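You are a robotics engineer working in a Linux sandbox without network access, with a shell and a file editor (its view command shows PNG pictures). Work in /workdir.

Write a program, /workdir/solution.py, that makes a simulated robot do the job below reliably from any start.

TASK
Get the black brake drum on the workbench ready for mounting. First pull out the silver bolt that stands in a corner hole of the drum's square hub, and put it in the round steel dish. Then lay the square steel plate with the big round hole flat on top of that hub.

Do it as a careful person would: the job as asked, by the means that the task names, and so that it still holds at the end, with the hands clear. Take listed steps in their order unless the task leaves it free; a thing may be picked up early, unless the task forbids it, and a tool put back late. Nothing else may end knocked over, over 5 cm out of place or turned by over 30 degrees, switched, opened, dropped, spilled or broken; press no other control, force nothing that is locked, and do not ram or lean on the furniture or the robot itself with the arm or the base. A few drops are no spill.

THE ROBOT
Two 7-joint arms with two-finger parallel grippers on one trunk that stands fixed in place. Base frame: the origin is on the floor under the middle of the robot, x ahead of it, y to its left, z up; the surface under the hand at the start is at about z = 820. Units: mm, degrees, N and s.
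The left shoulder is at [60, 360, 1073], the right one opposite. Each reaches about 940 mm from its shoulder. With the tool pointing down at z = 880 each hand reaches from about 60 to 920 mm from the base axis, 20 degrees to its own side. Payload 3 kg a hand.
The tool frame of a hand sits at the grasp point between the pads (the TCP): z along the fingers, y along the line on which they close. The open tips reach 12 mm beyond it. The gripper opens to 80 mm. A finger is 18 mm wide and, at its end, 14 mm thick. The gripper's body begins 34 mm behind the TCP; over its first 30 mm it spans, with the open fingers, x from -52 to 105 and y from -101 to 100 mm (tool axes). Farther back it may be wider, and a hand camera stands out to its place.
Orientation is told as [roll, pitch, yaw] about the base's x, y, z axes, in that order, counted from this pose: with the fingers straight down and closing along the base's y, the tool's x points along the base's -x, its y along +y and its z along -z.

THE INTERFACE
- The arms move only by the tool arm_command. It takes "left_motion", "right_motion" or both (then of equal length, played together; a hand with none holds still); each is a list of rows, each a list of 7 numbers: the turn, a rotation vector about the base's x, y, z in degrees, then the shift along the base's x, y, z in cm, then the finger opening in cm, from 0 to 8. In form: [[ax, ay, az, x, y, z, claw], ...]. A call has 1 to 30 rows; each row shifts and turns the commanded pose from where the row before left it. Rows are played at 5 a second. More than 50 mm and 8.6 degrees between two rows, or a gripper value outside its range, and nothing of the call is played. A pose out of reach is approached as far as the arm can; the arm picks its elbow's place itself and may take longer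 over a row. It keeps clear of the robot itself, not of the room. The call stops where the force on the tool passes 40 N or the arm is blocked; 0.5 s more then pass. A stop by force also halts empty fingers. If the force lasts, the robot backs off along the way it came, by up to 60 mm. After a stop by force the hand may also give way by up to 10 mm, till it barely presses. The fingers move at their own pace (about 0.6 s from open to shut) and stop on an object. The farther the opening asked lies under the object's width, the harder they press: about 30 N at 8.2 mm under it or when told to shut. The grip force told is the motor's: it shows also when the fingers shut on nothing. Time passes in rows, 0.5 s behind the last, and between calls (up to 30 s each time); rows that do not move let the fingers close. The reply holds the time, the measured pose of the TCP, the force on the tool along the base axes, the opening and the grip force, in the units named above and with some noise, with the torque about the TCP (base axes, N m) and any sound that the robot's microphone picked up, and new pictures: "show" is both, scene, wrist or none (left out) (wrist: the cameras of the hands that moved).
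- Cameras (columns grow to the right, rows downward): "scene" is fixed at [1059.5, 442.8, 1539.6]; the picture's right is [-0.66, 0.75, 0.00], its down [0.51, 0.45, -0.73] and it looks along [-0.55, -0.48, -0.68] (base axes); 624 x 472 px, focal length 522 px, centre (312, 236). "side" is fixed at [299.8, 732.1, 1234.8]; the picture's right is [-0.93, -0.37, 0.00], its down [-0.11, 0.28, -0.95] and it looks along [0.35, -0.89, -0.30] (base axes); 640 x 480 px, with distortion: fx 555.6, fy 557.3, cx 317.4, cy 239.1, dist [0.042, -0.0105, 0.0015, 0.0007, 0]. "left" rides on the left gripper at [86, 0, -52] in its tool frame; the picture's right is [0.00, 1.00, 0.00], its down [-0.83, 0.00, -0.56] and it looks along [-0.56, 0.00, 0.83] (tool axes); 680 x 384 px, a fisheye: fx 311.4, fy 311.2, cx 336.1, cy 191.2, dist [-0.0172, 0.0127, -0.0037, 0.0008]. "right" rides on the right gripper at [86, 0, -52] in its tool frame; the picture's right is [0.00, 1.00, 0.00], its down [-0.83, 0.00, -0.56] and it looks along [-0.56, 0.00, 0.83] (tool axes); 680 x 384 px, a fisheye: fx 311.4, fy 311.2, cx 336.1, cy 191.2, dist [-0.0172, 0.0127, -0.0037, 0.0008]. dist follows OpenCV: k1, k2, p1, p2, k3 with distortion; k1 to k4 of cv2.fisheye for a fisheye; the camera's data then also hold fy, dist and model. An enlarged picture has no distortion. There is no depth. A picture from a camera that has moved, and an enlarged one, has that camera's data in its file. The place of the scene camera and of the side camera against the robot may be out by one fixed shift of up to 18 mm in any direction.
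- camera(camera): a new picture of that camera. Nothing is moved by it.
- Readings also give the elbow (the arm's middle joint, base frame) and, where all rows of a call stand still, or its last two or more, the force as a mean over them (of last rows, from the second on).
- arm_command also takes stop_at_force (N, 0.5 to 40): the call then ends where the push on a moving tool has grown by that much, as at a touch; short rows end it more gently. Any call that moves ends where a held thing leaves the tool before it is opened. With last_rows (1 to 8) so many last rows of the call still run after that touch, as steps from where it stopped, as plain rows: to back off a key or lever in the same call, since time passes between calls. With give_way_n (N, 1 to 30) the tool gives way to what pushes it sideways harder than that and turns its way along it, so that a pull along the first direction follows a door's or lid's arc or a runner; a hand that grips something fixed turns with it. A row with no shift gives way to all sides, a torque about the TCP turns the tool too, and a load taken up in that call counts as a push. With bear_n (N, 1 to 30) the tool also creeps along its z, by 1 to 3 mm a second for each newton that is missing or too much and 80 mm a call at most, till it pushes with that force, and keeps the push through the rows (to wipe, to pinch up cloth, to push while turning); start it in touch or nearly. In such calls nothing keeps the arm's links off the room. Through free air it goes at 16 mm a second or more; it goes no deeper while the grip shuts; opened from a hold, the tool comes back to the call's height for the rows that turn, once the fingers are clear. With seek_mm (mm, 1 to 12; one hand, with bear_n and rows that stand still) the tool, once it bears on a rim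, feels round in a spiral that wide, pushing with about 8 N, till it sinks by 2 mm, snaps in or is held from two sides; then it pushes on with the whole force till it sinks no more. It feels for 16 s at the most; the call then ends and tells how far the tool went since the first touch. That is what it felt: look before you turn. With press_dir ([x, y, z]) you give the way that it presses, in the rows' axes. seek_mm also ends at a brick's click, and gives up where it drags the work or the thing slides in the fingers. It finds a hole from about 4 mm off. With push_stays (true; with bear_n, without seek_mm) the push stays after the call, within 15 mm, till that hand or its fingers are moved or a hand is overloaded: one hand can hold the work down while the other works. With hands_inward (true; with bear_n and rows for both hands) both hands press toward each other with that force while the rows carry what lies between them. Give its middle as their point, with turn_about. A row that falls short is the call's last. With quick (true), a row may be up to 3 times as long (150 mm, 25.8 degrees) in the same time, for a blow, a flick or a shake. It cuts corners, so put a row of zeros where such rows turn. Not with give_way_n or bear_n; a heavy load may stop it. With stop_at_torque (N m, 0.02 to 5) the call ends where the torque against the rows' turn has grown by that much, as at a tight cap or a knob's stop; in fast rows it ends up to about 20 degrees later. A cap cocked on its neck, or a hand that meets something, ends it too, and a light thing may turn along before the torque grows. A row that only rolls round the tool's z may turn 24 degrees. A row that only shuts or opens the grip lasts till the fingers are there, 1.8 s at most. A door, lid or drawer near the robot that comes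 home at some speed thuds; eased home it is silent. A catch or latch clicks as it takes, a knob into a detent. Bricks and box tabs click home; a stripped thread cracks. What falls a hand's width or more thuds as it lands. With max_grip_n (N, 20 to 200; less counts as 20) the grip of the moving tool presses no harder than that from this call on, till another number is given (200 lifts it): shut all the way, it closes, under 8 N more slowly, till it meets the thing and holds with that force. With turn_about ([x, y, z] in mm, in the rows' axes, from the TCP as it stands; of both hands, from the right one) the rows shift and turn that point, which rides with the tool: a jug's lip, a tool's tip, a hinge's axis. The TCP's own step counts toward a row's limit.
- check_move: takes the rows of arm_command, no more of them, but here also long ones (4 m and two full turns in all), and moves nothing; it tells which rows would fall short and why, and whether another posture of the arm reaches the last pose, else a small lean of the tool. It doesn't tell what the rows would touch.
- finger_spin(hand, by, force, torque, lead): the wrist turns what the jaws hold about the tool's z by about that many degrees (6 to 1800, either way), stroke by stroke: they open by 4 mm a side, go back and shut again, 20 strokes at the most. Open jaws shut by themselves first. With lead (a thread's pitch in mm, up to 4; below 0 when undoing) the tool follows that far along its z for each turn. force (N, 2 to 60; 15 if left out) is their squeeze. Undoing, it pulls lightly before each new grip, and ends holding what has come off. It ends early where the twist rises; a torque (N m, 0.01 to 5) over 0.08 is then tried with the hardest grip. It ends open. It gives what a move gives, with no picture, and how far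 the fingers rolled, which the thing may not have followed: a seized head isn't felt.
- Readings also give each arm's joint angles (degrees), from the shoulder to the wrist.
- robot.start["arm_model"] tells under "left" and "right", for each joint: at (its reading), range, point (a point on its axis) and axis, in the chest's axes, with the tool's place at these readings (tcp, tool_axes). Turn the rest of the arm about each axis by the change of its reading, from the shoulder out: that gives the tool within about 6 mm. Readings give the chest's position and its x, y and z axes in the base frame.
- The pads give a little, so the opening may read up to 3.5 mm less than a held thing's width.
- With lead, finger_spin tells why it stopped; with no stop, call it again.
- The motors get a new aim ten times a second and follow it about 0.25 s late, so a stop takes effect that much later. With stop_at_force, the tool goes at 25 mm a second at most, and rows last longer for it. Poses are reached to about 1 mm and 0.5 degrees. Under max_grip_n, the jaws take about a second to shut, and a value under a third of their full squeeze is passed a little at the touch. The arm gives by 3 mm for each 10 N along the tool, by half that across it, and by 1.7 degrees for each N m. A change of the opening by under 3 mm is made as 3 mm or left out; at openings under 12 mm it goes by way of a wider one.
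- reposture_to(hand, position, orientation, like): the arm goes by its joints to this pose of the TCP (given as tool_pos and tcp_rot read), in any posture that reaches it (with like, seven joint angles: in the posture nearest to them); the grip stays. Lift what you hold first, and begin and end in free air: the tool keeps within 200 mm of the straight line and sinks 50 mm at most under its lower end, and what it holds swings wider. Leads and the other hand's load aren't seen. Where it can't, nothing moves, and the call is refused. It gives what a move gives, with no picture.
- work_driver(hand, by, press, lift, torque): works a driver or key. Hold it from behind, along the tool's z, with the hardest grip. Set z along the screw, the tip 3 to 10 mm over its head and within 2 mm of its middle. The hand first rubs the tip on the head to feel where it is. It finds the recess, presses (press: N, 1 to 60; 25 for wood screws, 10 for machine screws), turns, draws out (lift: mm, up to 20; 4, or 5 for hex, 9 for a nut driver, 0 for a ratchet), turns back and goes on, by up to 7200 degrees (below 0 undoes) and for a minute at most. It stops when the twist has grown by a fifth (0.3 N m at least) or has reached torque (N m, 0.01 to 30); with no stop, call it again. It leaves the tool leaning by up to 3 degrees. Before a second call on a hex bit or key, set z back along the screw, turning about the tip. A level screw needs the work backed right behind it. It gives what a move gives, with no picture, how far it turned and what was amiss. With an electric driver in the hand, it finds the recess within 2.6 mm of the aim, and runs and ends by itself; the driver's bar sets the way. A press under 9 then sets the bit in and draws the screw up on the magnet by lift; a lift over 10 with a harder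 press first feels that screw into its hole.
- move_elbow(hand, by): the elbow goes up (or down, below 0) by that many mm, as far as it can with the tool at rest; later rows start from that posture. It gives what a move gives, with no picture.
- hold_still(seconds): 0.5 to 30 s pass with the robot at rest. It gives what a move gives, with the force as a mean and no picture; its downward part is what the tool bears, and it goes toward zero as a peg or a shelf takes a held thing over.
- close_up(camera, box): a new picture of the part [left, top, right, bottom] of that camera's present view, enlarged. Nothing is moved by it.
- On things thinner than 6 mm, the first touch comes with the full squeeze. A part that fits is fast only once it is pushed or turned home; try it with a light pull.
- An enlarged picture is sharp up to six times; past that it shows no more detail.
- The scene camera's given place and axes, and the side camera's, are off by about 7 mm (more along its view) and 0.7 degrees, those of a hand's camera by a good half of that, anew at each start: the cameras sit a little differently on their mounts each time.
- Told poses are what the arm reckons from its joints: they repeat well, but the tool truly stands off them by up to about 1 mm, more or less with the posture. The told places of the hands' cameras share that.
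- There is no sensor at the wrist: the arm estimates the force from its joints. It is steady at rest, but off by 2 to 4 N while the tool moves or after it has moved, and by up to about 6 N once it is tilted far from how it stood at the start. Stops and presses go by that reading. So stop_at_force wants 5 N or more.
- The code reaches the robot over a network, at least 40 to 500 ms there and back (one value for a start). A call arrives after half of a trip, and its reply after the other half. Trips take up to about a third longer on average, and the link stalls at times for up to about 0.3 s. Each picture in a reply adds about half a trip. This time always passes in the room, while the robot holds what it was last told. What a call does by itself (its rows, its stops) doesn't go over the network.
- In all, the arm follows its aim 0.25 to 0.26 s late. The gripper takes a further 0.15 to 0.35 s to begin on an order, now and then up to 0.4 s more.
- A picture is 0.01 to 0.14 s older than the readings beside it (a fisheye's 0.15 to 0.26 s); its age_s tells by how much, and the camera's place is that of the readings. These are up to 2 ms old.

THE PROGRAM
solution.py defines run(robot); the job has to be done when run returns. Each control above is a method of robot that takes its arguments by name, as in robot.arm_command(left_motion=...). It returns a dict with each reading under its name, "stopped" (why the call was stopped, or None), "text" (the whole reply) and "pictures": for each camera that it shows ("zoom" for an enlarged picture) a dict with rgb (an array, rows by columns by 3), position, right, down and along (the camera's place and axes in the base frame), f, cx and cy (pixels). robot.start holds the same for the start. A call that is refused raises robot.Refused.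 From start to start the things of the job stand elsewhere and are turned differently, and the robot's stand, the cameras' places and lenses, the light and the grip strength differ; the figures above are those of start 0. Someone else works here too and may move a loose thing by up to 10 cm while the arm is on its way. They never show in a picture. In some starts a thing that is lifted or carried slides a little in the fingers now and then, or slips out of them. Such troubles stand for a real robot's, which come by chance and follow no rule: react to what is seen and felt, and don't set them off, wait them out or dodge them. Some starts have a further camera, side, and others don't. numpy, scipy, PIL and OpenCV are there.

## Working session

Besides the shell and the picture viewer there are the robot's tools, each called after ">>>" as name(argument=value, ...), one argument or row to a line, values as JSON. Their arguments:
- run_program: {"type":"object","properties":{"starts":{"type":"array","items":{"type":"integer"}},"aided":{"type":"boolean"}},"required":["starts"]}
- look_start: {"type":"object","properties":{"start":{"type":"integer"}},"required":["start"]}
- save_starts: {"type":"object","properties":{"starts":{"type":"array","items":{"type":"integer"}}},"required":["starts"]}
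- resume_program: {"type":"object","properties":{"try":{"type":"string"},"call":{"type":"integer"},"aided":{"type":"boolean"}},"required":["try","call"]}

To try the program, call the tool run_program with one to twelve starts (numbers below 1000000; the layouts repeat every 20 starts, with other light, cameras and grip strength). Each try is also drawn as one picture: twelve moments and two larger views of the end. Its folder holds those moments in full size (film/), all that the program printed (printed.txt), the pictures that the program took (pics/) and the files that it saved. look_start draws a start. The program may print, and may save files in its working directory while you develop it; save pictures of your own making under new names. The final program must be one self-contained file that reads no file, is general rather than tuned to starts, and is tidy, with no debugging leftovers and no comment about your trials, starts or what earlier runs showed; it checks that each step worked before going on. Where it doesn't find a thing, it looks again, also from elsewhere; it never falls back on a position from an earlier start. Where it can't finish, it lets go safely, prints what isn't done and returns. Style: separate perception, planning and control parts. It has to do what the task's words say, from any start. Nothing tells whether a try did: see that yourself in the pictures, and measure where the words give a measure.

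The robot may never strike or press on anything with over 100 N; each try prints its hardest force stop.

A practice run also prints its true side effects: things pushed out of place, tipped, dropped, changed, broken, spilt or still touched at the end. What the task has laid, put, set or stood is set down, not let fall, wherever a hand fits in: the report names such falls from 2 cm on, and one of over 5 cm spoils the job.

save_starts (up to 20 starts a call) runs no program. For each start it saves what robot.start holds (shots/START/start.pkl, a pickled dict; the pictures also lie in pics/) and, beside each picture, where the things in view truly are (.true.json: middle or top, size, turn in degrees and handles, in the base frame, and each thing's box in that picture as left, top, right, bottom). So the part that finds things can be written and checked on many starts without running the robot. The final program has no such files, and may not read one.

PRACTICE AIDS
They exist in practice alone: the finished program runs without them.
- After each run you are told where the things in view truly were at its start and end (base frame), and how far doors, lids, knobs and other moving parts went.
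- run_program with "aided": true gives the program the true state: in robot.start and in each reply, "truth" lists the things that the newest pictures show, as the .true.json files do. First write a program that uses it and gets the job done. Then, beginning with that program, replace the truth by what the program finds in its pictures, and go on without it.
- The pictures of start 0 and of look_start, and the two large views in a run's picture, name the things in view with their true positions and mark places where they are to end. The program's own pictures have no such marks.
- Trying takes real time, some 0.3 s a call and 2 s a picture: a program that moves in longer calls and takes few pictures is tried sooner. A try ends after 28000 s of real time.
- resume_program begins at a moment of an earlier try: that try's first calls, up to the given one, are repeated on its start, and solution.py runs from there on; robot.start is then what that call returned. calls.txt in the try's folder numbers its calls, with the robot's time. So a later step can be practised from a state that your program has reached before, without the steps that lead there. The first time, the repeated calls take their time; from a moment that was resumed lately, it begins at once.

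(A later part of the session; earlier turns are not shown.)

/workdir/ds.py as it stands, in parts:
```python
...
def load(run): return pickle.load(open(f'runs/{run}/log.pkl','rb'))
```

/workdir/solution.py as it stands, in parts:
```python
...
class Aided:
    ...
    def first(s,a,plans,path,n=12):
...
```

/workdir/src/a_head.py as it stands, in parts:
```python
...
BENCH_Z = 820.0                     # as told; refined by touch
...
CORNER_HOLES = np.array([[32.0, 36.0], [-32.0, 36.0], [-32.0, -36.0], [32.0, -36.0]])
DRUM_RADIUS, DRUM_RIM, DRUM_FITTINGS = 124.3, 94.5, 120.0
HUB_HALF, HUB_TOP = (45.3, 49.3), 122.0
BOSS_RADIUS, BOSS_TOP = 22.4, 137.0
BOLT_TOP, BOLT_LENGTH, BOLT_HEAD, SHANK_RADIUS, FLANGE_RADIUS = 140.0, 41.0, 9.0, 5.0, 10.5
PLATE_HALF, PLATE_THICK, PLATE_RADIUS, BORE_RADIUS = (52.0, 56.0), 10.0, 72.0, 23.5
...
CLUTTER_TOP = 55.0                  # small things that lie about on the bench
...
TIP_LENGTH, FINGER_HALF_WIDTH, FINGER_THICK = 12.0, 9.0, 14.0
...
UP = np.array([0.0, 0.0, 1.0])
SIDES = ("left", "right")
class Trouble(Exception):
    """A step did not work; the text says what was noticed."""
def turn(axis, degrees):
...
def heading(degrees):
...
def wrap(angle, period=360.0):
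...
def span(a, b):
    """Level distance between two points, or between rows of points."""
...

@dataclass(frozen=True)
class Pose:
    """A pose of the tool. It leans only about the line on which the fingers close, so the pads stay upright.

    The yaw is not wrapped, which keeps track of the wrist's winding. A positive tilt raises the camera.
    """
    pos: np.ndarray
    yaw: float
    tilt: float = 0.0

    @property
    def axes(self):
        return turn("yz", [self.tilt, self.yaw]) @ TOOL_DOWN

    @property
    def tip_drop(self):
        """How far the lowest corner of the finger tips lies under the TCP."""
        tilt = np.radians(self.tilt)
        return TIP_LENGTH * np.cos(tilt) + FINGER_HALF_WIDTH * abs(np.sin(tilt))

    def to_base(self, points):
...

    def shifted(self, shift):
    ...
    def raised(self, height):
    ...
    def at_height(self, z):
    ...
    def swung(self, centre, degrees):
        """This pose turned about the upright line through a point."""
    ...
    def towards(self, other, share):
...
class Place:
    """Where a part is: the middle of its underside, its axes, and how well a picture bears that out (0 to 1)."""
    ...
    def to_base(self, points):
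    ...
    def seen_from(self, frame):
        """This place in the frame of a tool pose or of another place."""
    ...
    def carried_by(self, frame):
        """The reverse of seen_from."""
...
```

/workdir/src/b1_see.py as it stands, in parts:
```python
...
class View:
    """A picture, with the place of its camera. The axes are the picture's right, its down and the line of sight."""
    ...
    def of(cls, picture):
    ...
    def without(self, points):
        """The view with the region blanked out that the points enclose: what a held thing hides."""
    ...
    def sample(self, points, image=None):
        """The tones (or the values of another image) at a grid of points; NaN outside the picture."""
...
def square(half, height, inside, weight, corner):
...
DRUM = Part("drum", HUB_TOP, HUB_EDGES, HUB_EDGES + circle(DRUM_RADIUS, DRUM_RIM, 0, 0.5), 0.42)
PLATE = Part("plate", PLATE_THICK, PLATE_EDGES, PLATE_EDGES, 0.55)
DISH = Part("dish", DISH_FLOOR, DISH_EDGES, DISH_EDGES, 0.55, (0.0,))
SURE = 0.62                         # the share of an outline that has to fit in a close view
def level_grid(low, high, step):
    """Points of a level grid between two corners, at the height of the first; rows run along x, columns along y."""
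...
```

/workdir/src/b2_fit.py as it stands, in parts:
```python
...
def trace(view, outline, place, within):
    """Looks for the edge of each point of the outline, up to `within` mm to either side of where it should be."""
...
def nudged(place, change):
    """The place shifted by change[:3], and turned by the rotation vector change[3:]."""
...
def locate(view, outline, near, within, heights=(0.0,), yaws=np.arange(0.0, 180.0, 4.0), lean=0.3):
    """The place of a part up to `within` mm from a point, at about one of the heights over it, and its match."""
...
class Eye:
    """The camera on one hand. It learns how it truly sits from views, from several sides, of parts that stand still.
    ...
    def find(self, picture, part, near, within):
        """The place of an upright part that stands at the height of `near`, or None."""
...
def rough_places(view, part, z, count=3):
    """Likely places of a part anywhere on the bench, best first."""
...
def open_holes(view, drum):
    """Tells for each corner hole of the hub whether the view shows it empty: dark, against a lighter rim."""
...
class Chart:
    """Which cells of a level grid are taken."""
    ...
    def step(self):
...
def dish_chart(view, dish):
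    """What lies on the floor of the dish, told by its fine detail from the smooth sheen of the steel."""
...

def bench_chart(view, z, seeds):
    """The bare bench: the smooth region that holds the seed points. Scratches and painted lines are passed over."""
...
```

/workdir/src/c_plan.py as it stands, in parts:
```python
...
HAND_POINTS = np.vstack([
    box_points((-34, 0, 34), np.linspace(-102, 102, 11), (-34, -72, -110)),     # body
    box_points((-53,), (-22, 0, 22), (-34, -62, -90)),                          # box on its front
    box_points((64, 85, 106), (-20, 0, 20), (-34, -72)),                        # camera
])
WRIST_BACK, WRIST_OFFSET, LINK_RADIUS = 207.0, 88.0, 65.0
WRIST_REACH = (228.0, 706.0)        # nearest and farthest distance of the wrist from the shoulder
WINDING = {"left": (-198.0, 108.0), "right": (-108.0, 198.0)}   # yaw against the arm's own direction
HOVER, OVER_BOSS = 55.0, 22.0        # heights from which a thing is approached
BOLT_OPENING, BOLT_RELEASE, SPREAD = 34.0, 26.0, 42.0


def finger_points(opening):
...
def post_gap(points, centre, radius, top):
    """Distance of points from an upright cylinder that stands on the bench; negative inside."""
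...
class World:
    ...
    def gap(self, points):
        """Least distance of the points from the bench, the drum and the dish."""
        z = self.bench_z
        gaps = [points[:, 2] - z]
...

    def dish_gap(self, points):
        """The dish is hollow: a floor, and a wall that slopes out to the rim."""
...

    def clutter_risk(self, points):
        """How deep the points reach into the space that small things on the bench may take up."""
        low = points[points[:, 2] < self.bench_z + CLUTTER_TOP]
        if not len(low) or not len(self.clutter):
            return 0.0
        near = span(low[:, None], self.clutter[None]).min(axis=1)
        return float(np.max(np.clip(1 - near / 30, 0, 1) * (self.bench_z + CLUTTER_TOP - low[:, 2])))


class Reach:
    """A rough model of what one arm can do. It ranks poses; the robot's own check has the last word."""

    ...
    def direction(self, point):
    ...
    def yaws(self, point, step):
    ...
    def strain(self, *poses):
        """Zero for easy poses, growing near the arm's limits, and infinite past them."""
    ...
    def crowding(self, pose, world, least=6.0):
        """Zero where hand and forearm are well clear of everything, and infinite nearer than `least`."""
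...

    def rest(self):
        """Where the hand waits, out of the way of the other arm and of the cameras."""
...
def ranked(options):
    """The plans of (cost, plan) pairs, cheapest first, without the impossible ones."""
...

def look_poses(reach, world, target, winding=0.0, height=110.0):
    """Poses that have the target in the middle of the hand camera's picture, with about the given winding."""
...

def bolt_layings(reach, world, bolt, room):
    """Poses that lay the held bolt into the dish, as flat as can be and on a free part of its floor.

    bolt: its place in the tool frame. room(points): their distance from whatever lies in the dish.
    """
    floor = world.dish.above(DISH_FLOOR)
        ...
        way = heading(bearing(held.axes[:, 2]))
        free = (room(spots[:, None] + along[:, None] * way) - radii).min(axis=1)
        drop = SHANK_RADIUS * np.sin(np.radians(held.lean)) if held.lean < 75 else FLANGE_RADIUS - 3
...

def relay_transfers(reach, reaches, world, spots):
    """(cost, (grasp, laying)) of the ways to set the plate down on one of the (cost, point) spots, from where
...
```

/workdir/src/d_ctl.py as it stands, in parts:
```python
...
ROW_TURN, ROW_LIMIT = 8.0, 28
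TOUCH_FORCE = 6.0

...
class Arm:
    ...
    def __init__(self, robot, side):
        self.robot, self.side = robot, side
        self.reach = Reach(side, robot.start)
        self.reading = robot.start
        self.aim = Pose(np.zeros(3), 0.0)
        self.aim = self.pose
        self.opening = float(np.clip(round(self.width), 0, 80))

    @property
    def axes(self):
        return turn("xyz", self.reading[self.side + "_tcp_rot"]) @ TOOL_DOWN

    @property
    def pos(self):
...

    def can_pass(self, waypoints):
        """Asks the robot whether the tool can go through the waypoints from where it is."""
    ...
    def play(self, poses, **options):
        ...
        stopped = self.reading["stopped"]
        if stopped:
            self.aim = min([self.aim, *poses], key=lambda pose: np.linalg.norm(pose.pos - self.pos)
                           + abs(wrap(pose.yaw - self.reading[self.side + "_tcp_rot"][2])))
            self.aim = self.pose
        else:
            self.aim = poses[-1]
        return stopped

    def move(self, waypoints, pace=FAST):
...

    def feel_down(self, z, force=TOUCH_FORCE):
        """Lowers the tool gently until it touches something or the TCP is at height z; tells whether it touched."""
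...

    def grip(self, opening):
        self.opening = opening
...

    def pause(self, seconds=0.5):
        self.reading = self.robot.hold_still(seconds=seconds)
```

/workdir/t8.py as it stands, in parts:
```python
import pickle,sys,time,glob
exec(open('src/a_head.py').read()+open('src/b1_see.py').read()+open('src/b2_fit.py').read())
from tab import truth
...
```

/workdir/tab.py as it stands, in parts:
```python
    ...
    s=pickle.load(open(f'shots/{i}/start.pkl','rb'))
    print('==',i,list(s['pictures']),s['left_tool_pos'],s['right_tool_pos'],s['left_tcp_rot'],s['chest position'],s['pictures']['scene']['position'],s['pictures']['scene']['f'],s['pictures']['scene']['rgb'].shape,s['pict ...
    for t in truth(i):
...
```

View /workdir/v/m.png

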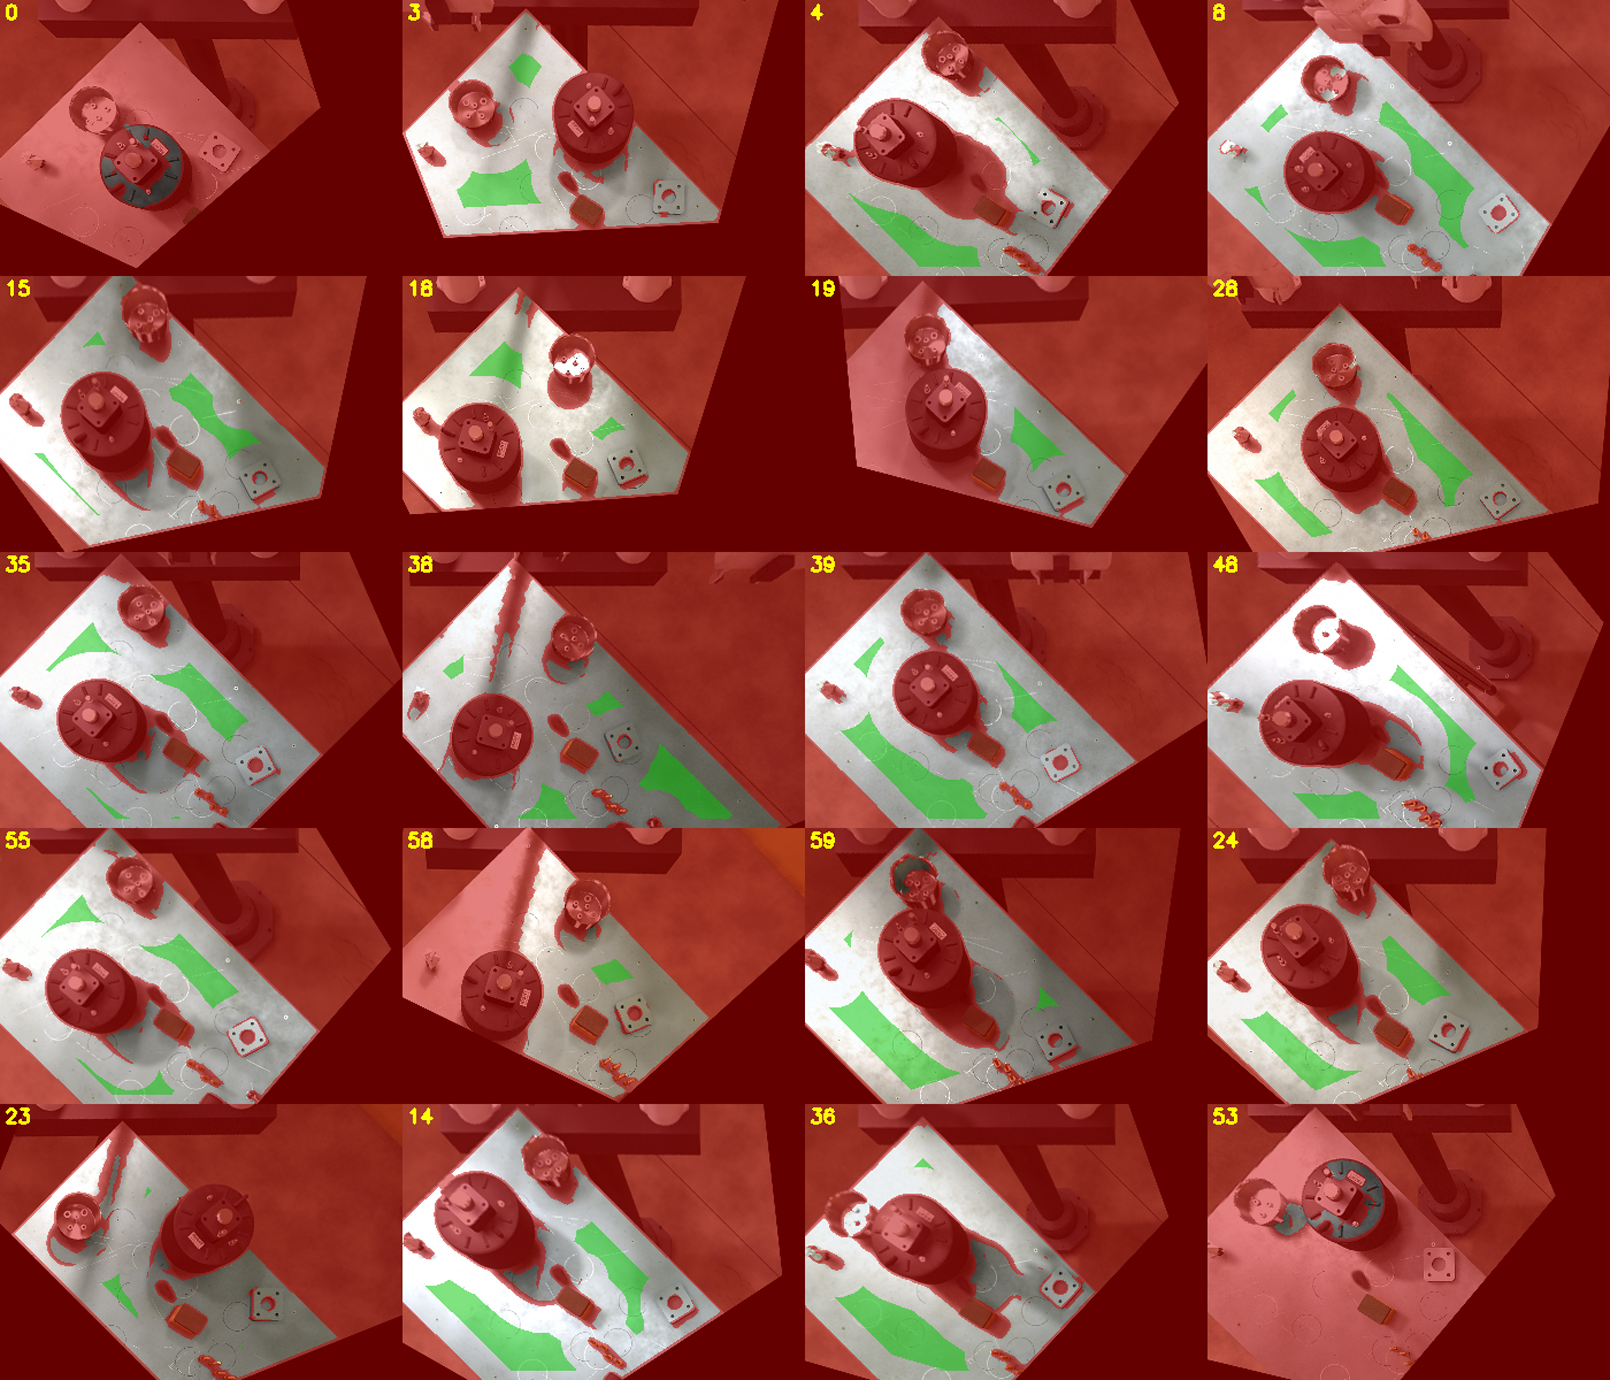

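```bash
cd /workdir; python3 - <<'E'
s=open('src/b2_fit.py').read()
a=s.index('def bench_chart')
s=s[:a]+'''def bench_chart(view, plate):
    """The bare bench: the smooth region that the plate lies in. Scratches and painted lines are passed over."""
    grid = level_grid((100, -950, plate.pos[2]), (1200, 950), 4.0)
    colours = view.sample(grid, np.log(view.picture["rgb"].astype(np.float32) + 14))
    seen = np.isfinite(colours).all(axis=2)
    colours = ndimage.median_filter(np.nan_to_num(colours), (5, 5, 1))
    tone = colours.mean(axis=2, keepdims=True)
    slopes = ndimage.gaussian_gradient_magnitude(np.dstack([tone, 4 * (colours - tone)]), 0.8, axes=(0, 1))
    regions = ndimage.label(ndimage.binary_opening(seen & (slopes.max(axis=2) < 0.07), iterations=2))[0]
    votes = np.bincount(regions[abs(span(grid, plate.pos) - PLATE_RADIUS - 20) < 10], minlength=2)
    return Chart(grid, regions != 1 + np.argmax(votes[1:]))


def sight_held_plate(view, expected):
    """The place of the plate, which is about where expected and may lean, or None."""
    place, _ = locate(view, PLATE.outline, expected.pos, 9, yaws=expected.yaw + np.arange(-14, 15, 2.0), lean=4.0)
    return place if place.score > 0.5 else None


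def has_stayed(view, outline, place):
    """Whether an outline is still at its place, though the view may show only a part of it."""
    match = trace(view, outline, place, 2.0)
    shown = np.isfinite(view.sample(place.to_base(outline.points)[None])[0])
    return match.outline.weights.sum() >= 0.6 * outline.weights[shown].sum()


'''
open('src/b2_fit.py','w').write(s)

s=open('src/c_plan.py').read()
a=s.index('@dataclass\nclass World'); b=s.index('    def dish_gap')
s=s[:a]+'''@dataclass
class World:
    """What is known of the things on the bench."""
    drum: Place = None
    dish: Place = None
    plate: Place = None
    bench: Chart = None

    def gap(self, points, floor=0.0):
        """Least distance of the points from the drum, the dish, and a level that high over the bench."""
        gaps = [points[:, 2] - BENCH_Z - floor]
        if self.drum is not None:
            gaps += [post_gap(points, self.drum.pos, radius, BENCH_Z + top) for radius, top in (
                (DRUM_RADIUS, DRUM_RIM + 5), (DRUM_RADIUS - 8, DRUM_FITTINGS),
                (np.hypot(*HUB_HALF) - 4, HUB_TOP), (BOSS_RADIUS, BOSS_TOP))]
        if self.dish is not None:
            gaps.append(self.dish_gap(points))
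        return float(np.min(gaps))

'''+s[b:]
s=s.replace('self.bench_z','BENCH_Z')
a=s.index('    def clutter_risk'); b=s.index('class Reach')
s=s[:a]+'''    def clutter_risk(self, points):
        """How deep the points reach into the space that small things on the bench may take up."""
        if self.bench is None:
            return 0.0
        doubt = np.clip(1 - self.bench.room(points) / 30, 0, 1) * (span(points, self.plate.pos) > PLATE_RADIUS + 25)
        return float(np.max(doubt * np.maximum(BENCH_Z + CLUTTER_TOP - points[:, 2], 0)))


'''+s[b:]
s=s.replace('''    def rest(self):''','''    def drawn_in(self, pose):
        """The pose brought near enough to the shoulder for the tool to turn freely."""
        return pose.shifted(-heading(self.direction(pose.pos)) * max(0.0, span(pose.pos, self.shoulder) - 620))

    def lookouts(self):
        """High poses from which the hand camera, one after another, sees all that the arm can reach."""
        for swing, tilt in itertools.product((0, -40, 40), (-10, 20)):
            yield Pose(self.shoulder + 520 * heading(swing) + 70 * UP, swing, tilt)

    def rest(self):''')
a=s.index('def look_poses'); b=s.index('def bolt_layings')
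s=s[:a]+'''def look_poses(reach, world, target, winding=0.0, height=110.0, angle=30.0):
    """Poses, with about the given winding, whose camera sees the target at about that angle from the tool's z."""
    options = []
    for off, tilt, back in itertools.product(range(-60, 61, 15), (0, -12, -24, 15), (-45, -20, 0, 40, 80, 130)):
        yaw = reach.direction(target) + winding + off
        pose = Pose(target + height * UP - back * heading(yaw), yaw, tilt)
        while world.gap(pose.to_base(np.vstack([HAND_POINTS, finger_points(80)])), CLUTTER_TOP) < 35:
            pose = pose.raised(15)
        sight = target - pose.to_base(CAMERA_PLACE)
        slant = np.degrees(np.arctan2(sight @ heading(yaw), -sight[2]))
        cost = abs(off) / 30 + abs(tilt) / 30 + abs(slant + tilt - angle) / 10 + abs(slant) / 40
        options.append((cost + reach.strain(pose), pose))
    return ranked(options)


def bolt_grasps(reach, world, head):
    """(cost, pose) of grasps of the bolt's head, whose top is at `head`, with room left to unscrew it.

    A lowered camera lets the bolt be laid down flatter later.
    """
    for yaw, tilt in itertools.product(reach.yaws(head, 10), (-25, -20, -10, 0, 10, 20, 30)):
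        pose = Pose(head + heading(yaw) * (TIP_LENGTH - 4) * np.sin(np.radians(tilt)), yaw, tilt)
        pose = pose.at_height(head[2] - BOLT_HEAD + 1.5 - 0.03 * abs(tilt) + pose.tip_drop)
        undone = pose.raised(THREAD_START).swung(head, UNSCREW)
        boss_gap = post_gap(pose.to_base(finger_points(BOLT_OPENING)), world.drum.pos, BOSS_RADIUS, np.inf).min()
        cost = reach.strain(pose, pose.raised(HOVER), undone, undone.raised(HOVER))
        if boss_gap > 4 and np.isfinite(cost):
            cost += reach.crowding(pose, world) + reach.crowding(undone, world)
            yield cost + abs(tilt + 20) / 25 + max(0, 1 - boss_gap / 12), pose


def touch_pose(pose, point):
    """The pose, turned like `pose`, that has the lowest edge of the shut finger tips at a point."""
    return pose.shifted(point - pose.to_base((-FINGER_HALF_WIDTH * np.sign(pose.tilt), 0, TIP_LENGTH)))


'''+s[b:]
s=s.replace('''def bolt_layings(reach, world, bolt, room):''','''def bolt_layings(reach, world, bolt, chart):''').replace('''    bolt: its place in the tool frame. room(points): their distance from whatever lies in the dish.
''','''    bolt: the place of its tip in the tool frame. chart: what lies in the dish.
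''').replace('(room(spots','(chart.room(spots')
a=s.index('def relay_transfers')
s=s[:a]+'''def relay_spots(reaches, world):
    """Bare spots of the bench from which some arm can bring the plate straight onto the hub, best first."""
    spots = world.bench.grid[::4, ::4].reshape(-1, 3)
    options = []
    for reach in reaches:
        onto = min(reach.strain(Pose(world.drum.above(BOSS_TOP + 40), reach.direction(world.drum.pos), tilt))
                   + abs(tilt) / 10 for tilt in (0, -8, -15))
        for spot, room in zip(spots, world.bench.room(spots)):
            if room > PLATE_RADIUS + 8 and span(spot, world.drum.pos) > DRUM_RADIUS + 115:
                easy = reach.strain(Pose(spot + 30 * UP, reach.direction(spot))) + span(spot, reach.shoulder) / 200
                options.append((onto + easy + max(0, 115 - room) / 12 + span(spot, world.plate.pos) / 400, spot))
    return ranked(options)


def relay_transfers(reach, world, spots):
    """(cost, (grasp, laying)) of the ways in which one arm can set the plate down on the first spots that it reaches."""
    grasps = sorted(plate_grasps(reach, world, world.plate, (0, -10, 10, -18, 18, 24, 30, 35)), key=lambda g: g[0])[:8]
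    found = 0
    for rank, spot in enumerate(spots[:200]):
        for (cost, grasp), twist in itertools.product(grasps, range(-90, 91, 30)):
            laying = pose_for_plate(world.plate.seen_from(grasp), replace(grasp, yaw=grasp.yaw + twist), spot)
            cost += reach.strain(laying, laying.raised(HOVER))
            if np.isfinite(cost) and np.isfinite(cost := cost + reach.crowding(laying, world)):
                found += 1
                yield cost + abs(twist) / 100 + rank / 40, (grasp, laying)
        if found > 100:
            return


def path_poses(waypoints):
    """Poses at short steps along the waypoints."""
    for a, b in zip(waypoints, waypoints[1:]):
        steps = int(max(np.linalg.norm(b.pos - a.pos) / 25, abs(b.yaw - a.yaw) / 12)) + 2
        yield from (a.towards(b, share) for share in np.linspace(0, 1, steps))


def route(reach, world, start, goal, load=(), gap=20.0):
    """Waypoints from start to goal: straight if that is clear, else over the top, no higher than needed.

    Far out, the arm draws in before it turns the tool. load: points of a held thing in the tool frame.
    """
    points = np.vstack([HAND_POINTS, finger_points(40), *load])

    def lifted(waypoints):
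        for z in np.arange(min(start.pos[2], goal.pos[2]), BENCH_Z + 400, 10):
            high = [pose.at_height(max(z, pose.pos[2])) for pose in waypoints]
            if all(world.gap(pose.to_base(points), CLUTTER_TOP) >= gap for pose in path_poses(high)):
                break
        return [*high, goal]

    inner = reach.drawn_in(start), reach.drawn_in(goal)
    for vias in ((), inner[1:], inner[:1], inner):
        waypoints = lifted([start, *vias, goal])
        if np.isfinite(reach.strain(*list(path_poses(waypoints))[1:-1])):
            return waypoints
    return lifted([start, *inner, goal])


'''
s=s.replace('''HOVER, OVER_BOSS = 55.0, 22.0        # heights from which a thing is approached
''','''HOVER, OVER_BOSS = 55.0, 22.0       # heights from which a thing is approached
THREAD_START, UNSCREW = 13.0, 60.0  # the lift at which the bolt's thread catches, and the turn allowed to free it
''').replace('''WRIST_BACK, WRIST''','''CAMERA_PLACE = (86.0, 0.0, -52.0)
WRIST_BACK, WRIST''')
open('src/c_plan.py','w').write(s)

s=open('src/d_ctl.py').read()
s=s.replace('''        if stopped:
            self.aim = min([self.aim, *poses], key=lambda pose: np.linalg.norm(pose.pos - self.pos)
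                           + abs(wrap(pose.yaw - self.reading[self.side + "_tcp_rot"][2])))
            self.aim = self.pose
        else:
            self.aim = poses[-1]
        return stopped
''','''        if stopped:
            yaw = self.reading[self.side + "_tcp_rot"][2]
            near = min([self.aim, *poses], key=lambda pose: np.linalg.norm(pose.pos - self.pos) + abs(wrap(pose.yaw - yaw)))
            self.aim = self.measured(near.yaw)
        else:
            self.aim = poses[-1]
        return stopped
''')
s=s.replace('''    @property
    def pose(self):
        _, tilt, yaw = self.reading[self.side + "_tcp_rot"]
        return Pose(self.pos, self.aim.yaw + wrap(yaw - self.aim.yaw), tilt)

''','')
s=s.replace('''    def can_pass(''','''    def measured(self, about_yaw):
        """The pose that the readings tell, with the winding nearest to that yaw."""
        _, tilt, yaw = self.reading[self.side + "_tcp_rot"]
        return Pose(self.pos, about_yaw + wrap(yaw - about_yaw), tilt)

    def can_pass(''')
s=s.replace('''        self.aim = Pose(np.zeros(3), 0.0)
        self.aim = self.pose
''','''        self.aim = self.measured(0.0)
''').replace('''                self.aim = self.pose
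                raise''','''                self.aim = self.measured(goal.yaw)
                raise''')
a=s.index('    def feel_down'); b=s.index('    def grip(')
s=s[:a]+'''    def feel(self, goal, force=TOUCH_FORCE, pace=CREEP):
        """Goes gently toward a pose, and tells whether it met something on the way. A stop counts once it repeats."""
        last_stop = None
        while True:
            start = self.aim
            count = int(np.ceil(max(np.linalg.norm(goal.pos - start.pos) / pace, abs(goal.yaw - start.yaw) / 5, 1)))
            steps = [start.towards(goal, (k + 1) / count) for k in range(count)]
            if self.play(steps[:ROW_LIMIT], stop_at_force=force):
                if last_stop is not None and np.linalg.norm(self.pos - last_stop) < 1.5:
                    return True
                last_stop = self.pos
            elif count <= ROW_LIMIT:
                return False

'''+s[b:]
s=s.replace('''        self.reach = Reach(side, robot.start)
''','''        self.reach, self.eye = Reach(side, robot.start), Eye()
''')
s=s.replace('''    def pause(self, seconds=0.5):
        self.reading = self.robot.hold_still(seconds=seconds)
''','''    def picture(self):
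        return self.robot.camera(camera=self.side)["pictures"][self.side]

    def view(self):
        return self.eye.view(self.picture())
''')
open('src/d_ctl.py','w').write(s)
E
cat > src/e_job.py <<'E'
# ======================================================================================
# The job
# ======================================================================================

ATTEMPTS = 8


class Job:
    def __init__(self, robot):
        self.robot = robot
        self.arms = [Arm(robot, side) for side in SIDES]
        self.world = World()
        self.ruled_out = []         # (part, place) where a close look did not show that part

    # ---- getting about ----

    def go(self, arm, goals, then=lambda goal: [], pace=FAST, load=()):
        """Goes to the first of the goals that the arm can reach, and can go on from as `then` tells; returns it."""
        for goal in goals[:12]:
            waypoints = route(arm.reach, self.world, arm.aim, goal, load)
            if arm.can_pass(waypoints + then(goal)):
                arm.move(waypoints, pace)
                return goal
        raise Trouble(f"the {arm.side} arm has no way to where it is needed")

    def hover(self, arm, goals, then=lambda goal: [], **how):
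        """Goes to over the first of the goals that the arm can reach; returns that goal."""
        def onward(above):
            return [above.raised(-HOVER), *then(above.raised(-HOVER))]

        return self.go(arm, [goal.raised(HOVER) for goal in goals], onward, **how).raised(-HOVER)

    def park(self, *arms):
        for arm in arms:
            if span(arm.aim.pos, arm.reach.rest().pos) > 10:
                self.go(arm, [arm.reach.rest()])

    def engage(self, arm):
        self.park(*(other for other in self.arms if other is not arm))

    # ---- looking ----

    def fixed_view(self, camera):
        return View.of(self.robot.camera(camera=camera)["pictures"][camera])

    def overviews(self):
        """Views of the whole bench: from the fixed cameras first, then from the hands."""
        self.park(*self.arms)
        for camera in ("scene", "side"):
            if camera in self.robot.start["pictures"]:
                yield self.fixed_view(camera)
        for arm in self.arms:
            self.engage(arm)
            for pose in arm.reach.lookouts():
                self.go(arm, [pose])
                yield arm.view()

    def seek(self, *parts):
        """Finds roughly those of the parts whose place is not known."""
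        missing = [part for part in parts if getattr(self.world, part.name) is None]
        views = self.overviews()
        while missing:
            view = next(views, None)
            if view is None:
                self.ruled_out.clear()
                raise Trouble(f"the {missing[0].name} is nowhere to be seen")
            for part in list(missing):
                avoided = [place for other, place in self.ruled_out if other is part]
                avoided += [self.world.drum] if self.world.drum is not None else []
                for place in rough_places(view, part, BENCH_Z):
                    if all(span(place.pos, other.pos) > 60 for other in avoided):
                        setattr(self.world, part.name, place)
                        missing.remove(part)
                        break

    def sight(self, arm, part):
        """Finds a part in a new picture from where the hand is. Returns that view, and how far the part has moved."""
        known = getattr(self.world, part.name)
        picture = arm.picture()
        place = arm.eye.find(picture, part, known.pos, 130)
        if place is None:
            return None, np.inf
        place = nudged(place, np.array([0, 0, 0, 0, 0, 180])) if abs(wrap(place.yaw - known.yaw)) > 90 else place
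        setattr(self.world, part.name, place)
        return arm.eye.view(picture), span(place.pos, known.pos) + abs(wrap(place.yaw - known.yaw))

    def examine(self, arm, part, windings, **framing):
        """Looks at a part from several sides, following it if it is not where it was; returns the views."""
        views = []
        for winding in (*windings, windings[0], -windings[0] + 30):
            known = getattr(self.world, part.name)
            self.go(arm, look_poses(arm.reach, self.world, known.above(part.top), winding, **framing), pace=arm.pace)
            view, shift = self.sight(arm, part)
            views = [*views, view] if shift < 25 else [view] if shift < 60 else []
            if len(views) == len(windings):
                return views
        if views:
            return views
        self.ruled_out.append((part, known))
        setattr(self.world, part.name, None)
        raise Trouble(f"the {part.name} is not where it was thought to be")

    def confirm(self, arm, part):
        """Updates the place of a part from where the hand hovers; returns its small shift."""
        known = getattr(self.world, part.name)
        if self.sight(arm, part)[1] > 10:
            raise Trouble(f"the {part.name} has moved")
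        return getattr(self.world, part.name).pos - known.pos

    # ---- the bolt ----

    def bolt_arm(self):
        def cost(arm):
            return max(span(arm.reach.shoulder, self.world.drum.pos) + 30, span(arm.reach.shoulder, self.world.dish.pos))

        return next((arm for arm in self.arms if arm.holds), None) or min(self.arms, key=cost)

    def move_bolt(self):
        self.seek(DRUM, DISH)
        arm = self.bolt_arm()
        self.engage(arm)
        if not arm.holds:
            arm.grip(80)
            views = self.examine(arm, DRUM, (55, -55))
            filled = np.flatnonzero(~np.any([open_holes(view, self.world.drum) for view in views], axis=0))
            if len(filled) != 1:
                raise Trouble(f"{len(filled)} holes of the hub look filled")
            self.pull_bolt(arm, CORNER_HOLES[filled[0]])
        self.lay_bolt(arm)

    def pull_bolt(self, arm, hole):
        head = self.world.drum.to_base((*hole, BOLT_TOP))
        arm.grip(0)
        grasp = self.hover(arm, ranked(bolt_grasps(arm.reach, self.world, head)),
                           lambda grasp: [grasp.raised(THREAD_START).swung(head, UNSCREW).raised(HOVER)])
        self.confirm(arm, DRUM)
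        shift = self.world.drum.to_base((*hole, BOLT_TOP)) - head
        head, grasp = head + shift, grasp.shifted(shift)

        touch = touch_pose(grasp, head)
        arm.move([touch.raised(25)], SLOW)
        touched = arm.feel(touch.raised(-6))
        standing = arm.pos[2] - touch.pos[2]
        if not touched or not has_stayed(arm.view(), DRUM.outline, self.world.drum):
            raise Trouble("the bolt's head was not felt where it was seen")
        arm.move([grasp.raised(standing + BOLT_HEAD + 3)], SLOW)
        arm.grip(BOLT_OPENING)
        if arm.feel(grasp.raised(standing)):
            raise Trouble("the fingers met something beside the bolt")
        arm.settle(grasp.raised(standing))
        arm.grip(0)
        if not 11 < arm.width < 18.5:
            raise Trouble(f"the fingers shut to {arm.width:.0f} mm, not on the bolt's head")
        bolt = Place(head + (standing - BOLT_LENGTH) * UP).seen_from(arm)

        self.unscrew(arm, grasp, head)
        arm.holds = bolt
        arm.move([arm.aim.at_height(grasp.pos[2] + HOVER)], SLOW)
        if arm.width < 8:
            raise Trouble("the bolt has slipped out")

    def unscrew(self, arm, grasp, head):
        """Draws the bolt out with a light pull, turning it anticlockwise where its thread catches."""
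        def stage(lift, twist):
            return grasp.raised(lift).swung(head, twist)

        if arm.pos[2] < grasp.pos[2] + THREAD_START - 4:
            arm.feel(stage(THREAD_START - 4, 0), PULL_FORCE)
        caught = arm.feel(stage(THREAD_START + 6, UNSCREW / 2), PULL_FORCE, 1.0)
        while caught and arm.aim.yaw < grasp.yaw + UNSCREW - 1:
            twist = min(arm.aim.yaw - grasp.yaw + 20, UNSCREW)
            arm.move([stage(arm.aim.pos[2] - grasp.pos[2], twist)], SLOW)
            caught = arm.feel(stage(THREAD_START + 6, twist), PULL_FORCE, 1.0)
        if caught or arm.feel(arm.aim.at_height(grasp.pos[2] + 28), PULL_FORCE):
            raise Trouble("the bolt is still caught in its hole")

    def lay_bolt(self, arm):
        view, = self.examine(arm, DISH, (0,), height=135, angle=18)
        before = dish_chart(view, self.world.dish)
        laying = self.hover(arm, bolt_layings(arm.reach, self.world, arm.holds, before), pace=CARRY)
        laying = laying.shifted(self.confirm(arm, DISH))
        arm.feel(laying.raised(-3))
        if arm.pos[2] > laying.pos[2] + 12 or not has_stayed(arm.view(), DISH.outline, self.world.dish):
            raise Trouble("the bolt did not get down into the dish")
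        if arm.width < 8:
            raise Trouble("the bolt has slipped out")
        arm.holds = None
        arm.grip(BOLT_RELEASE)
        arm.move([laying.raised(HOVER)], SLOW)
        arm.grip(80)
        view, = self.examine(arm, DISH, (0,), height=135, angle=18)
        after = dish_chart(view, self.world.dish)
        area = np.sum(after.taken & (before.distances > 2)) * after.step ** 2
        print("new area", area)
        if area < 120:
            raise Trouble("the bolt does not show in the dish")

    # ---- the plate ----

    def chart_bench(self):
        """Charts the bare bench from the scene camera, set right by the plate, whose place a hand has measured."""
        view = self.fixed_view("scene")
        for place in rough_places(view, PLATE, BENCH_Z):
            if span(place.pos, self.world.plate.pos) < 70:
                chart = bench_chart(view, place)
                self.world.bench = Chart(chart.grid + self.world.plate.pos - place.pos, chart.taken)
                return

    def transfers(self, arms):
        """Ways to move the plate, best first: (arm, grasp, laying, whether that is on the hub)."""
        options = [(cost, (arm, *plan, True)) for arm in arms
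                   for cost, plan in direct_transfers(arm.reach, self.world, self.world.plate)]
        if min((cost for cost, _ in options), default=np.inf) > 3.5 and self.world.bench is not None:
            spots = relay_spots([arm.reach for arm in self.arms], self.world)
            options += [(cost + 3, (arm, *plan, False)) for arm in arms
                        for cost, plan in relay_transfers(arm.reach, self.world, spots)]
        return ranked(options)

    def move_plate(self):
        for _ in range(3):
            self.seek(DRUM, PLATE)
            if self.transfer_plate():
                return self.check_plate()
        raise Trouble("the plate could not be brought within reach of the hub")

    def transfer_plate(self):
        """Carries the plate onto the hub and returns True, or else to a spot from which that can be done."""
        self.park(*self.arms)
        self.chart_bench()
        plans = self.transfers(self.arms)
        if not plans:
            raise Trouble("neither arm can take the plate")
        arm, _, _, onto_hub = plans[0]
        arm.grip(80)
        if onto_hub:
            views = self.examine(arm, DRUM, (55, -55))
            if not np.any([open_holes(view, self.world.drum) for view in views], axis=0).all():
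                raise Trouble("the hub is not bare")
        self.examine(arm, PLATE, (-55, 55) if not onto_hub else (0,))
        plans = [plan[1:3] for plan in self.transfers([arm]) if plan[3] == onto_hub]
        laying = self.take_plate(arm, plans)
        if onto_hub:
            self.lay_plate_on_hub(arm, laying)
        else:
            self.set_plate_down(arm, laying)
        self.plate_arm = arm
        return onto_hub

    def take_plate(self, arm, plans):
        """Lifts the plate with the first (grasp, laying) that the arm can carry out; returns that laying."""
        arm.grip(0)
        for grasp, laying in plans[:15]:
            above = grasp.raised(HOVER)
            there = route(arm.reach, self.world, arm.aim, above)
            if arm.can_pass([*there, grasp, *route(arm.reach, self.world, above, laying.raised(OVER_BOSS)), laying]):
                break
        else:
            raise Trouble(f"the {arm.side} arm has no way to carry the plate")
        arm.move(there)
        grasp = grasp.shifted(self.confirm(arm, PLATE))
        arm.move([grasp.raised(25)], SLOW)
        lift = PLATE_THICK - spread_depth(grasp.tilt)
        touched = arm.feel(grasp.raised(-lift - 8))
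        plate = sight_held_plate(arm.view(), self.world.plate)
        if not touched or plate is None or arm.pos[2] > grasp.pos[2] + 4:
            raise Trouble("the fingers did not get into the plate's hole")
        self.pick_up = grasp = grasp.shifted((plate.pos - self.world.plate.pos) * (1, 1, 0)).at_height(arm.pos[2] - 0.6 + lift)
        arm.settle(grasp)
        arm.grip(SPREAD)
        if arm.width > SPREAD - 6:
            raise Trouble("the fingers found no hold in the plate's hole")
        arm.holds = plate.seen_from(arm)
        arm.move([grasp.raised(HOVER)], SLOW)
        self.check_hold(arm, arm.view())
        return laying

    def check_hold(self, arm, view):
        plate = sight_held_plate(view, arm.holds.carried_by(arm))
        if plate is None or arm.width > SPREAD - 6:
            raise Trouble("the plate is not seen in the hand")
        arm.holds = plate.seen_from(arm)
        return plate

    def lay_plate_on_hub(self, arm, planned):
        def over_boss():
            return min(hub_layings(arm.reach, self.world, arm.holds, arm.aim),
                       key=lambda option: abs(option[1].yaw - planned.yaw))[1]

        rim = DRUM.rough_outline
        self.go(arm, [over_boss().raised(OVER_BOSS)], pace=CARRY, load=[arm.holds.to_base(PLATE_HULL)])
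        view = arm.view()
        plate = self.check_hold(arm, view)
        if not has_stayed(view.without(plate.to_base(PLATE_HULL)), rim, self.world.drum):
            raise Trouble("the drum has moved")
        laying = over_boss()
        arm.settle(laying.raised(6))
        touched = arm.feel(arm.aim.raised(-20), 8.0)
        print("tips over boss", touched, arm.pos[2] - arm.aim.tip_drop - self.world.drum.above(BOSS_TOP)[2], "sunk", laying.pos[2] - arm.pos[2])
        if not touched or not has_stayed(arm.view().without(arm.holds.carried_by(arm).to_base(PLATE_HULL)), rim, self.world.drum):
            raise Trouble("the plate did not come down on the boss")
        self.let_plate_go(arm)

    def set_plate_down(self, arm, laying):
        self.hover(arm, [laying], pace=CARRY, load=[arm.holds.to_base(PLATE_HULL)])
        arm.move([laying.raised(20)], SLOW)
        if not arm.feel(laying.raised(-8), 8.0) or arm.pos[2] > laying.pos[2] + 6:
            raise Trouble("the plate did not come down on the bench")
        plate = arm.holds.carried_by(arm)
        self.world.plate = Place(np.append(plate.pos[:2], BENCH_Z), turn("z", plate.yaw))
        self.let_plate_go(arm)

    def let_plate_go(self, arm):
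        arm.holds = None
        arm.grip(0)
        arm.move([arm.aim.raised(HOVER)], SLOW)

    def check_plate(self):
        arm = self.plate_arm
        seat = self.world.drum.above(HUB_TOP)
        arm.grip(80)
        self.go(arm, look_poses(arm.reach, self.world, seat))
        plate, _ = locate(arm.view(), PLATE.outline, seat, 30, (0, 6, 12), lean=5.0)
        print("plate on hub", round(plate.score, 2), (plate.pos - seat).round(1), round(plate.lean, 1), round(wrap(plate.yaw - self.world.drum.yaw, 180), 1))
        if plate.score < SURE or plate.lean > 2.5 or span(plate.pos, seat) > 4 or abs(plate.pos[2] - seat[2]) > 4:
            raise GiveUp("the plate does not lie flat on the hub")

    # ---- the whole ----

    def back_off(self):
        for arm in self.arms:
            if arm.holds and not 8 < arm.width < SPREAD - 6:
                arm.holds = None
                raise GiveUp("lost")
            if not arm.holds and 5 < arm.width < 22:
                arm.grip(BOLT_OPENING)
            if arm.pos[2] < BENCH_Z + 220:
                arm.move([arm.aim.raised(HOVER)], SLOW)

    def persist(self, step):
        for _ in range(ATTEMPTS):
            try:
                return step()
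            except Trouble as trouble:
                print(f"Trying again: {trouble}.")
                self.back_off()
        raise GiveUp("too many attempts")

    def run(self):
        try:
            self.seek(DRUM, DISH, PLATE)
            self.persist(self.move_bolt)
            self.persist(self.move_plate)
        except GiveUp as reason:
            print("Not done:", reason)
        self.park(*self.arms)


class GiveUp(Exception):
    pass


def run(robot):
    Job(robot).run()
E
python3 - <<'E'
s=open('/workdir/src/d_ctl.py').read()
s=s.replace('TOUCH_FORCE = 6.0','TOUCH_FORCE, PULL_FORCE = 6.0, 10.0')
s=s.replace('''        self.opening = float(np.clip(round(self.width), 0, 80))
''','''        self.opening = float(np.clip(round(self.width), 0, 80))
        self.holds = None           # the place of a held thing in the tool frame

    @property
    def pace(self):
        return CARRY if self.holds else FAST
''')
open('/workdir/src/d_ctl.py','w').write(s)
s=open('/workdir/src/c_plan.py').read()
s=s.replace('''CAMERA_PLACE''','''PLATE_HULL = np.vstack([square(np.add(PLATE_HALF, 2), height, 0, 1, 14).points for height in (-1, PLATE_THICK + 1)])
CAMERA_PLACE''',1)
open('/workdir/src/c_plan.py','w').write(s)
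E
cat > src/x_dev.py <<'E'


import pickle, traceback, builtins
_real_run = run
class _Proxy:
    def __init__(s, robot): s._r, s.log, s.Refused, s.start = robot, [], robot.Refused, robot.start; s.t=0; s.add('start', {}, robot.start)
    def add(s, name, kw, r):
        r = dict(r); s.t = r.get('time', s.t)
        r['pictures'] = {c: {**p, 'rgb': cv2.imencode('.png', p['rgb'])[1]} for c, p in r.get('pictures', {}).items()}
        s.log.append((name, kw, r))
    def __getattr__(s, name):
        f = getattr(s._r, name)
        def call(**kw):
            try: r = f(**kw)
            except s.Refused as e: s.log.append((name, kw, 'REFUSED %s' % e)); builtins.print('REFUSED', name, e); raise
            s.add(name, kw, r); return r
        return call
def run(robot):
    global print
    p = _Proxy(robot)
    print = lambda *a: builtins.print('[%d %.0fs]' % (len(p.log) - 1, p.t), *a)
    try: _real_run(p)
    except Exception: builtins.print(traceback.format_exc()[-900:])
    finally: print('end'); pickle.dump(p.log, open('log.pkl', 'wb'))
E
cat > build.sh <<'E'
#!/bin/bash
cd /workdir/src; cat a_head.py b1_see.py b2_fit.py c_plan.py d_ctl.py e_job.py $1 > ../solution.py; python3 -m py_compile ../solution.py && wc -l ../solution.py
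E
chmod +x build.sh; ./build.sh x_dev.py
cat > t7.py <<'E'
import pickle,sys,time,glob
exec(''.join(open('src/'+f).read() for f in ('a_head.py','b1_see.py','b2_fit.py','c_plan.py','d_ctl.py','e_job.py')))
from tab import truth
class R:
    def __init__(s,i): s.start=pickle.load(open(f'shots/{i}/start.pkl','rb'))
    def camera(s,camera): return s.start
def job_of(i):
    T=truth(i); j=Job(R(i))
    for k in('drum','dish','plate'):
        t=[t for t in T if k in t['name']][0]; setattr(j.world,k,Place(np.array([*t['centre'][:2],820.]),turn('z',t['yaw'])))
    return j
if __name__=='__main__':
  for i in map(int,sys.argv[1:]):
    j=job_of(i); t0=time.time(); a=j.bolt_arm(); head=j.world.drum.to_base((32,-36,BOLT_TOP)); G=sorted(bolt_grasps(a.reach,j.world,head),key=lambda o:o[0])
    print(i,'bolt',a.side,len(G),'%.1f'%G[0][0],'wind %.0f tilt %.0f'%(G[0][1].yaw-a.reach.direction(head),G[0][1].tilt),end=' | ')
    for k in range(3):
        j.chart_bench(); P=j.transfers(j.arms)
        if not P: print('NONE',end=''); break
        a,g,l,hub=P[0]; print(a.side,'hub' if hub else 'relay %s room %.0f'%(l.pos[:2].round(),j.world.bench.room(l.pos[None])[0]),'w %.0f>%.0f tilt %.0f'%(g.yaw-a.reach.direction(g.pos),l.yaw-a.reach.direction(l.pos),g.tilt),'crowd %.1f'%a.reach.crowding(g,j.world),len(P),end=' | ')
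        if hub: break
        j.world.plate=j.world.plate.seen_from(g).carried_by(l)
    print('%.1fs'%(time.time()-t0))
E
python3 t7.py $(seq 0 19) 28 35 38 39 48 55 58 59
```

```text
1311 ../solution.py
0 bolt left 46 0.6 wind 0 tilt -20 | left hub w -80>-168 tilt 8 crowd 0.1 25 | 1.3s
1 bolt right 76 0.5 wind -50 tilt -20 | left relay [596.   4.] room 125 w -180>-163 tilt 0 crowd 0.4 277 | right hub w -50>20 tilt 0 crowd 0.0 186 | 2.7s
2 bolt right 49 0.3 wind -30 tilt -20 | right hub w 0>1 tilt -8 crowd 2.0 271 | 1.3s
3 bolt right 14 0.6 wind -40 tilt -20 | left hub w 10>-15 tilt -15 crowd 3.1 170 | 1.4s
4 bolt right 62 0.6 wind 60 tilt -20 | left hub w 20>-61 tilt -15 crowd 0.2 115 | 1.3s
5 bolt right 51 0.3 wind -30 tilt -20 | left relay [645. 154.] room 111 w -90>-69 tilt 0 crowd 0.6 128 | right hub w 50>135 tilt 0 crowd 0.2 109 | 2.5s
6 bolt left 54 0.6 wind -30 tilt -10 | left hub w -170>-167 tilt 0 crowd 0.0 214 | 1.3s
7 bolt right 37 0.7 wind -90 tilt -20 | right hub w 140>81 tilt 0 crowd 1.0 217 | 1.3s
8 bolt right 2 2.1 wind -80 tilt -10 | left relay [569.  86.] room 114 w -180>-174 tilt 30 crowd 5.6 112 | right hub w 50>16 tilt -8 crowd 0.0 66 | 2.5s
9 bolt right 71 0.3 wind -30 tilt -20 | right hub w 90>64 tilt 0 crowd 0.0 330 | 1.1s
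10 bolt left 87 0.6 wind -180 tilt -20 | left hub w -10>51 tilt 0 crowd 0.9 240 | 1.4s
11 bolt left 68 0.7 wind -120 tilt -10 | left hub w -10>-8 tilt 8 crowd 0.1 89 | 1.1s
12 bolt right 70 0.4 wind -30 tilt -20 | left hub w -180>-174 tilt 15 crowd 0.0 24 | 1.4s
13 bolt right 61 0.3 wind -30 tilt -20 | left hub w 0>-9 tilt 8 crowd 0.2 269 | 1.2s
14 bolt right 73 0.6 wind 60 tilt -20 | left hub w -180>-120 tilt 8 crowd 2.0 157 | 1.5s
15 bolt right 44 0.3 wind -30 tilt -20 | left relay [571.  44.] room 115 w -180>-150 tilt 24 crowd 0.0 125 | right hub w -60>-17 tilt 0 crowd 0.0 164 | 2.5s
16 bolt right 54 0.3 wind -30 tilt -20 | left hub w -40>0 tilt -8 crowd 0.0 76 | 1.4s
17 bolt left 77 0.6 wind -120 tilt -20 | left hub w 90>44 tilt 0 crowd 0.2 255 | 1.4s
18 bolt right 50 0.6 wind -60 tilt -20 | left relay [ 414. -159.] room 116 w -20>57 tilt 0 crowd 0.4 147 | right hub w -30>10 tilt 0 crowd 0.3 154 | 2.8s
19 bolt right 63 0.3 wind -30 tilt -20 | left relay [689. 201.] room 118 w -180>-197 tilt 24 crowd 0.0 109 | left hub w -70>-4 tilt 0 crowd 0.1 152 | 2.1s
28 bolt right 2 2.1 wind -80 tilt -10 | left relay [625. 150.] room 106 w -180>-182 tilt 30 crowd 5.6 117 | right hub w 30>-3 tilt -8 crowd 0.7 44 | 2.3s
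35 bolt right 44 0.3 wind -30 tilt -20 | left relay [ 478. -229.] room 122 w -170>-177 tilt 24 crowd 0.0 122 | right hub w -40>41 tilt 0 crowd 0.0 180 | 2.3s
38 bolt right 50 0.6 wind -60 tilt -20 | left relay [ 510. -261.] room 119 w -90>-44 tilt 0 crowd 0.0 112 | right hub w -10>43 tilt 0 crowd 0.0 150 | 2.7s
39 bolt right 63 0.3 wind -30 tilt -20 | left relay [672. 193.] room 115 w -180>-196 tilt 24 crowd 0.0 126 | left hub w -70>-5 tilt 0 crowd 0.2 168 | 2.4s
48 bolt right 2 2.1 wind -80 tilt -10 | left relay [618. 124.] room 122 w -180>-180 tilt 30 crowd 5.6 121 | right hub w 180>146 tilt 8 crowd 0.4 53 | 2.5s
55 bolt right 44 0.3 wind -30 tilt -20 | left relay [ 477. -233.] room 116 w -170>-177 tilt 24 crowd 0.0 115 | right hub w -30>51 tilt 0 crowd 0.0 174 | 2.1s
58 bolt right 50 0.6 wind -60 tilt -20 | left relay [ 490. -261.] room 116 w -80>-63 tilt 0 crowd 0.0 112 | right hub w -10>74 tilt 0 crowd 0.2 150 | 2.3s
59 bolt right 63 0.3 wind -30 tilt -20 | left relay [646. 176.] room 112 w -180>-194 tilt 24 crowd 0.0 131 | left hub w -70>-7 tilt 0 crowd 0.3 197 | 2.1s
```

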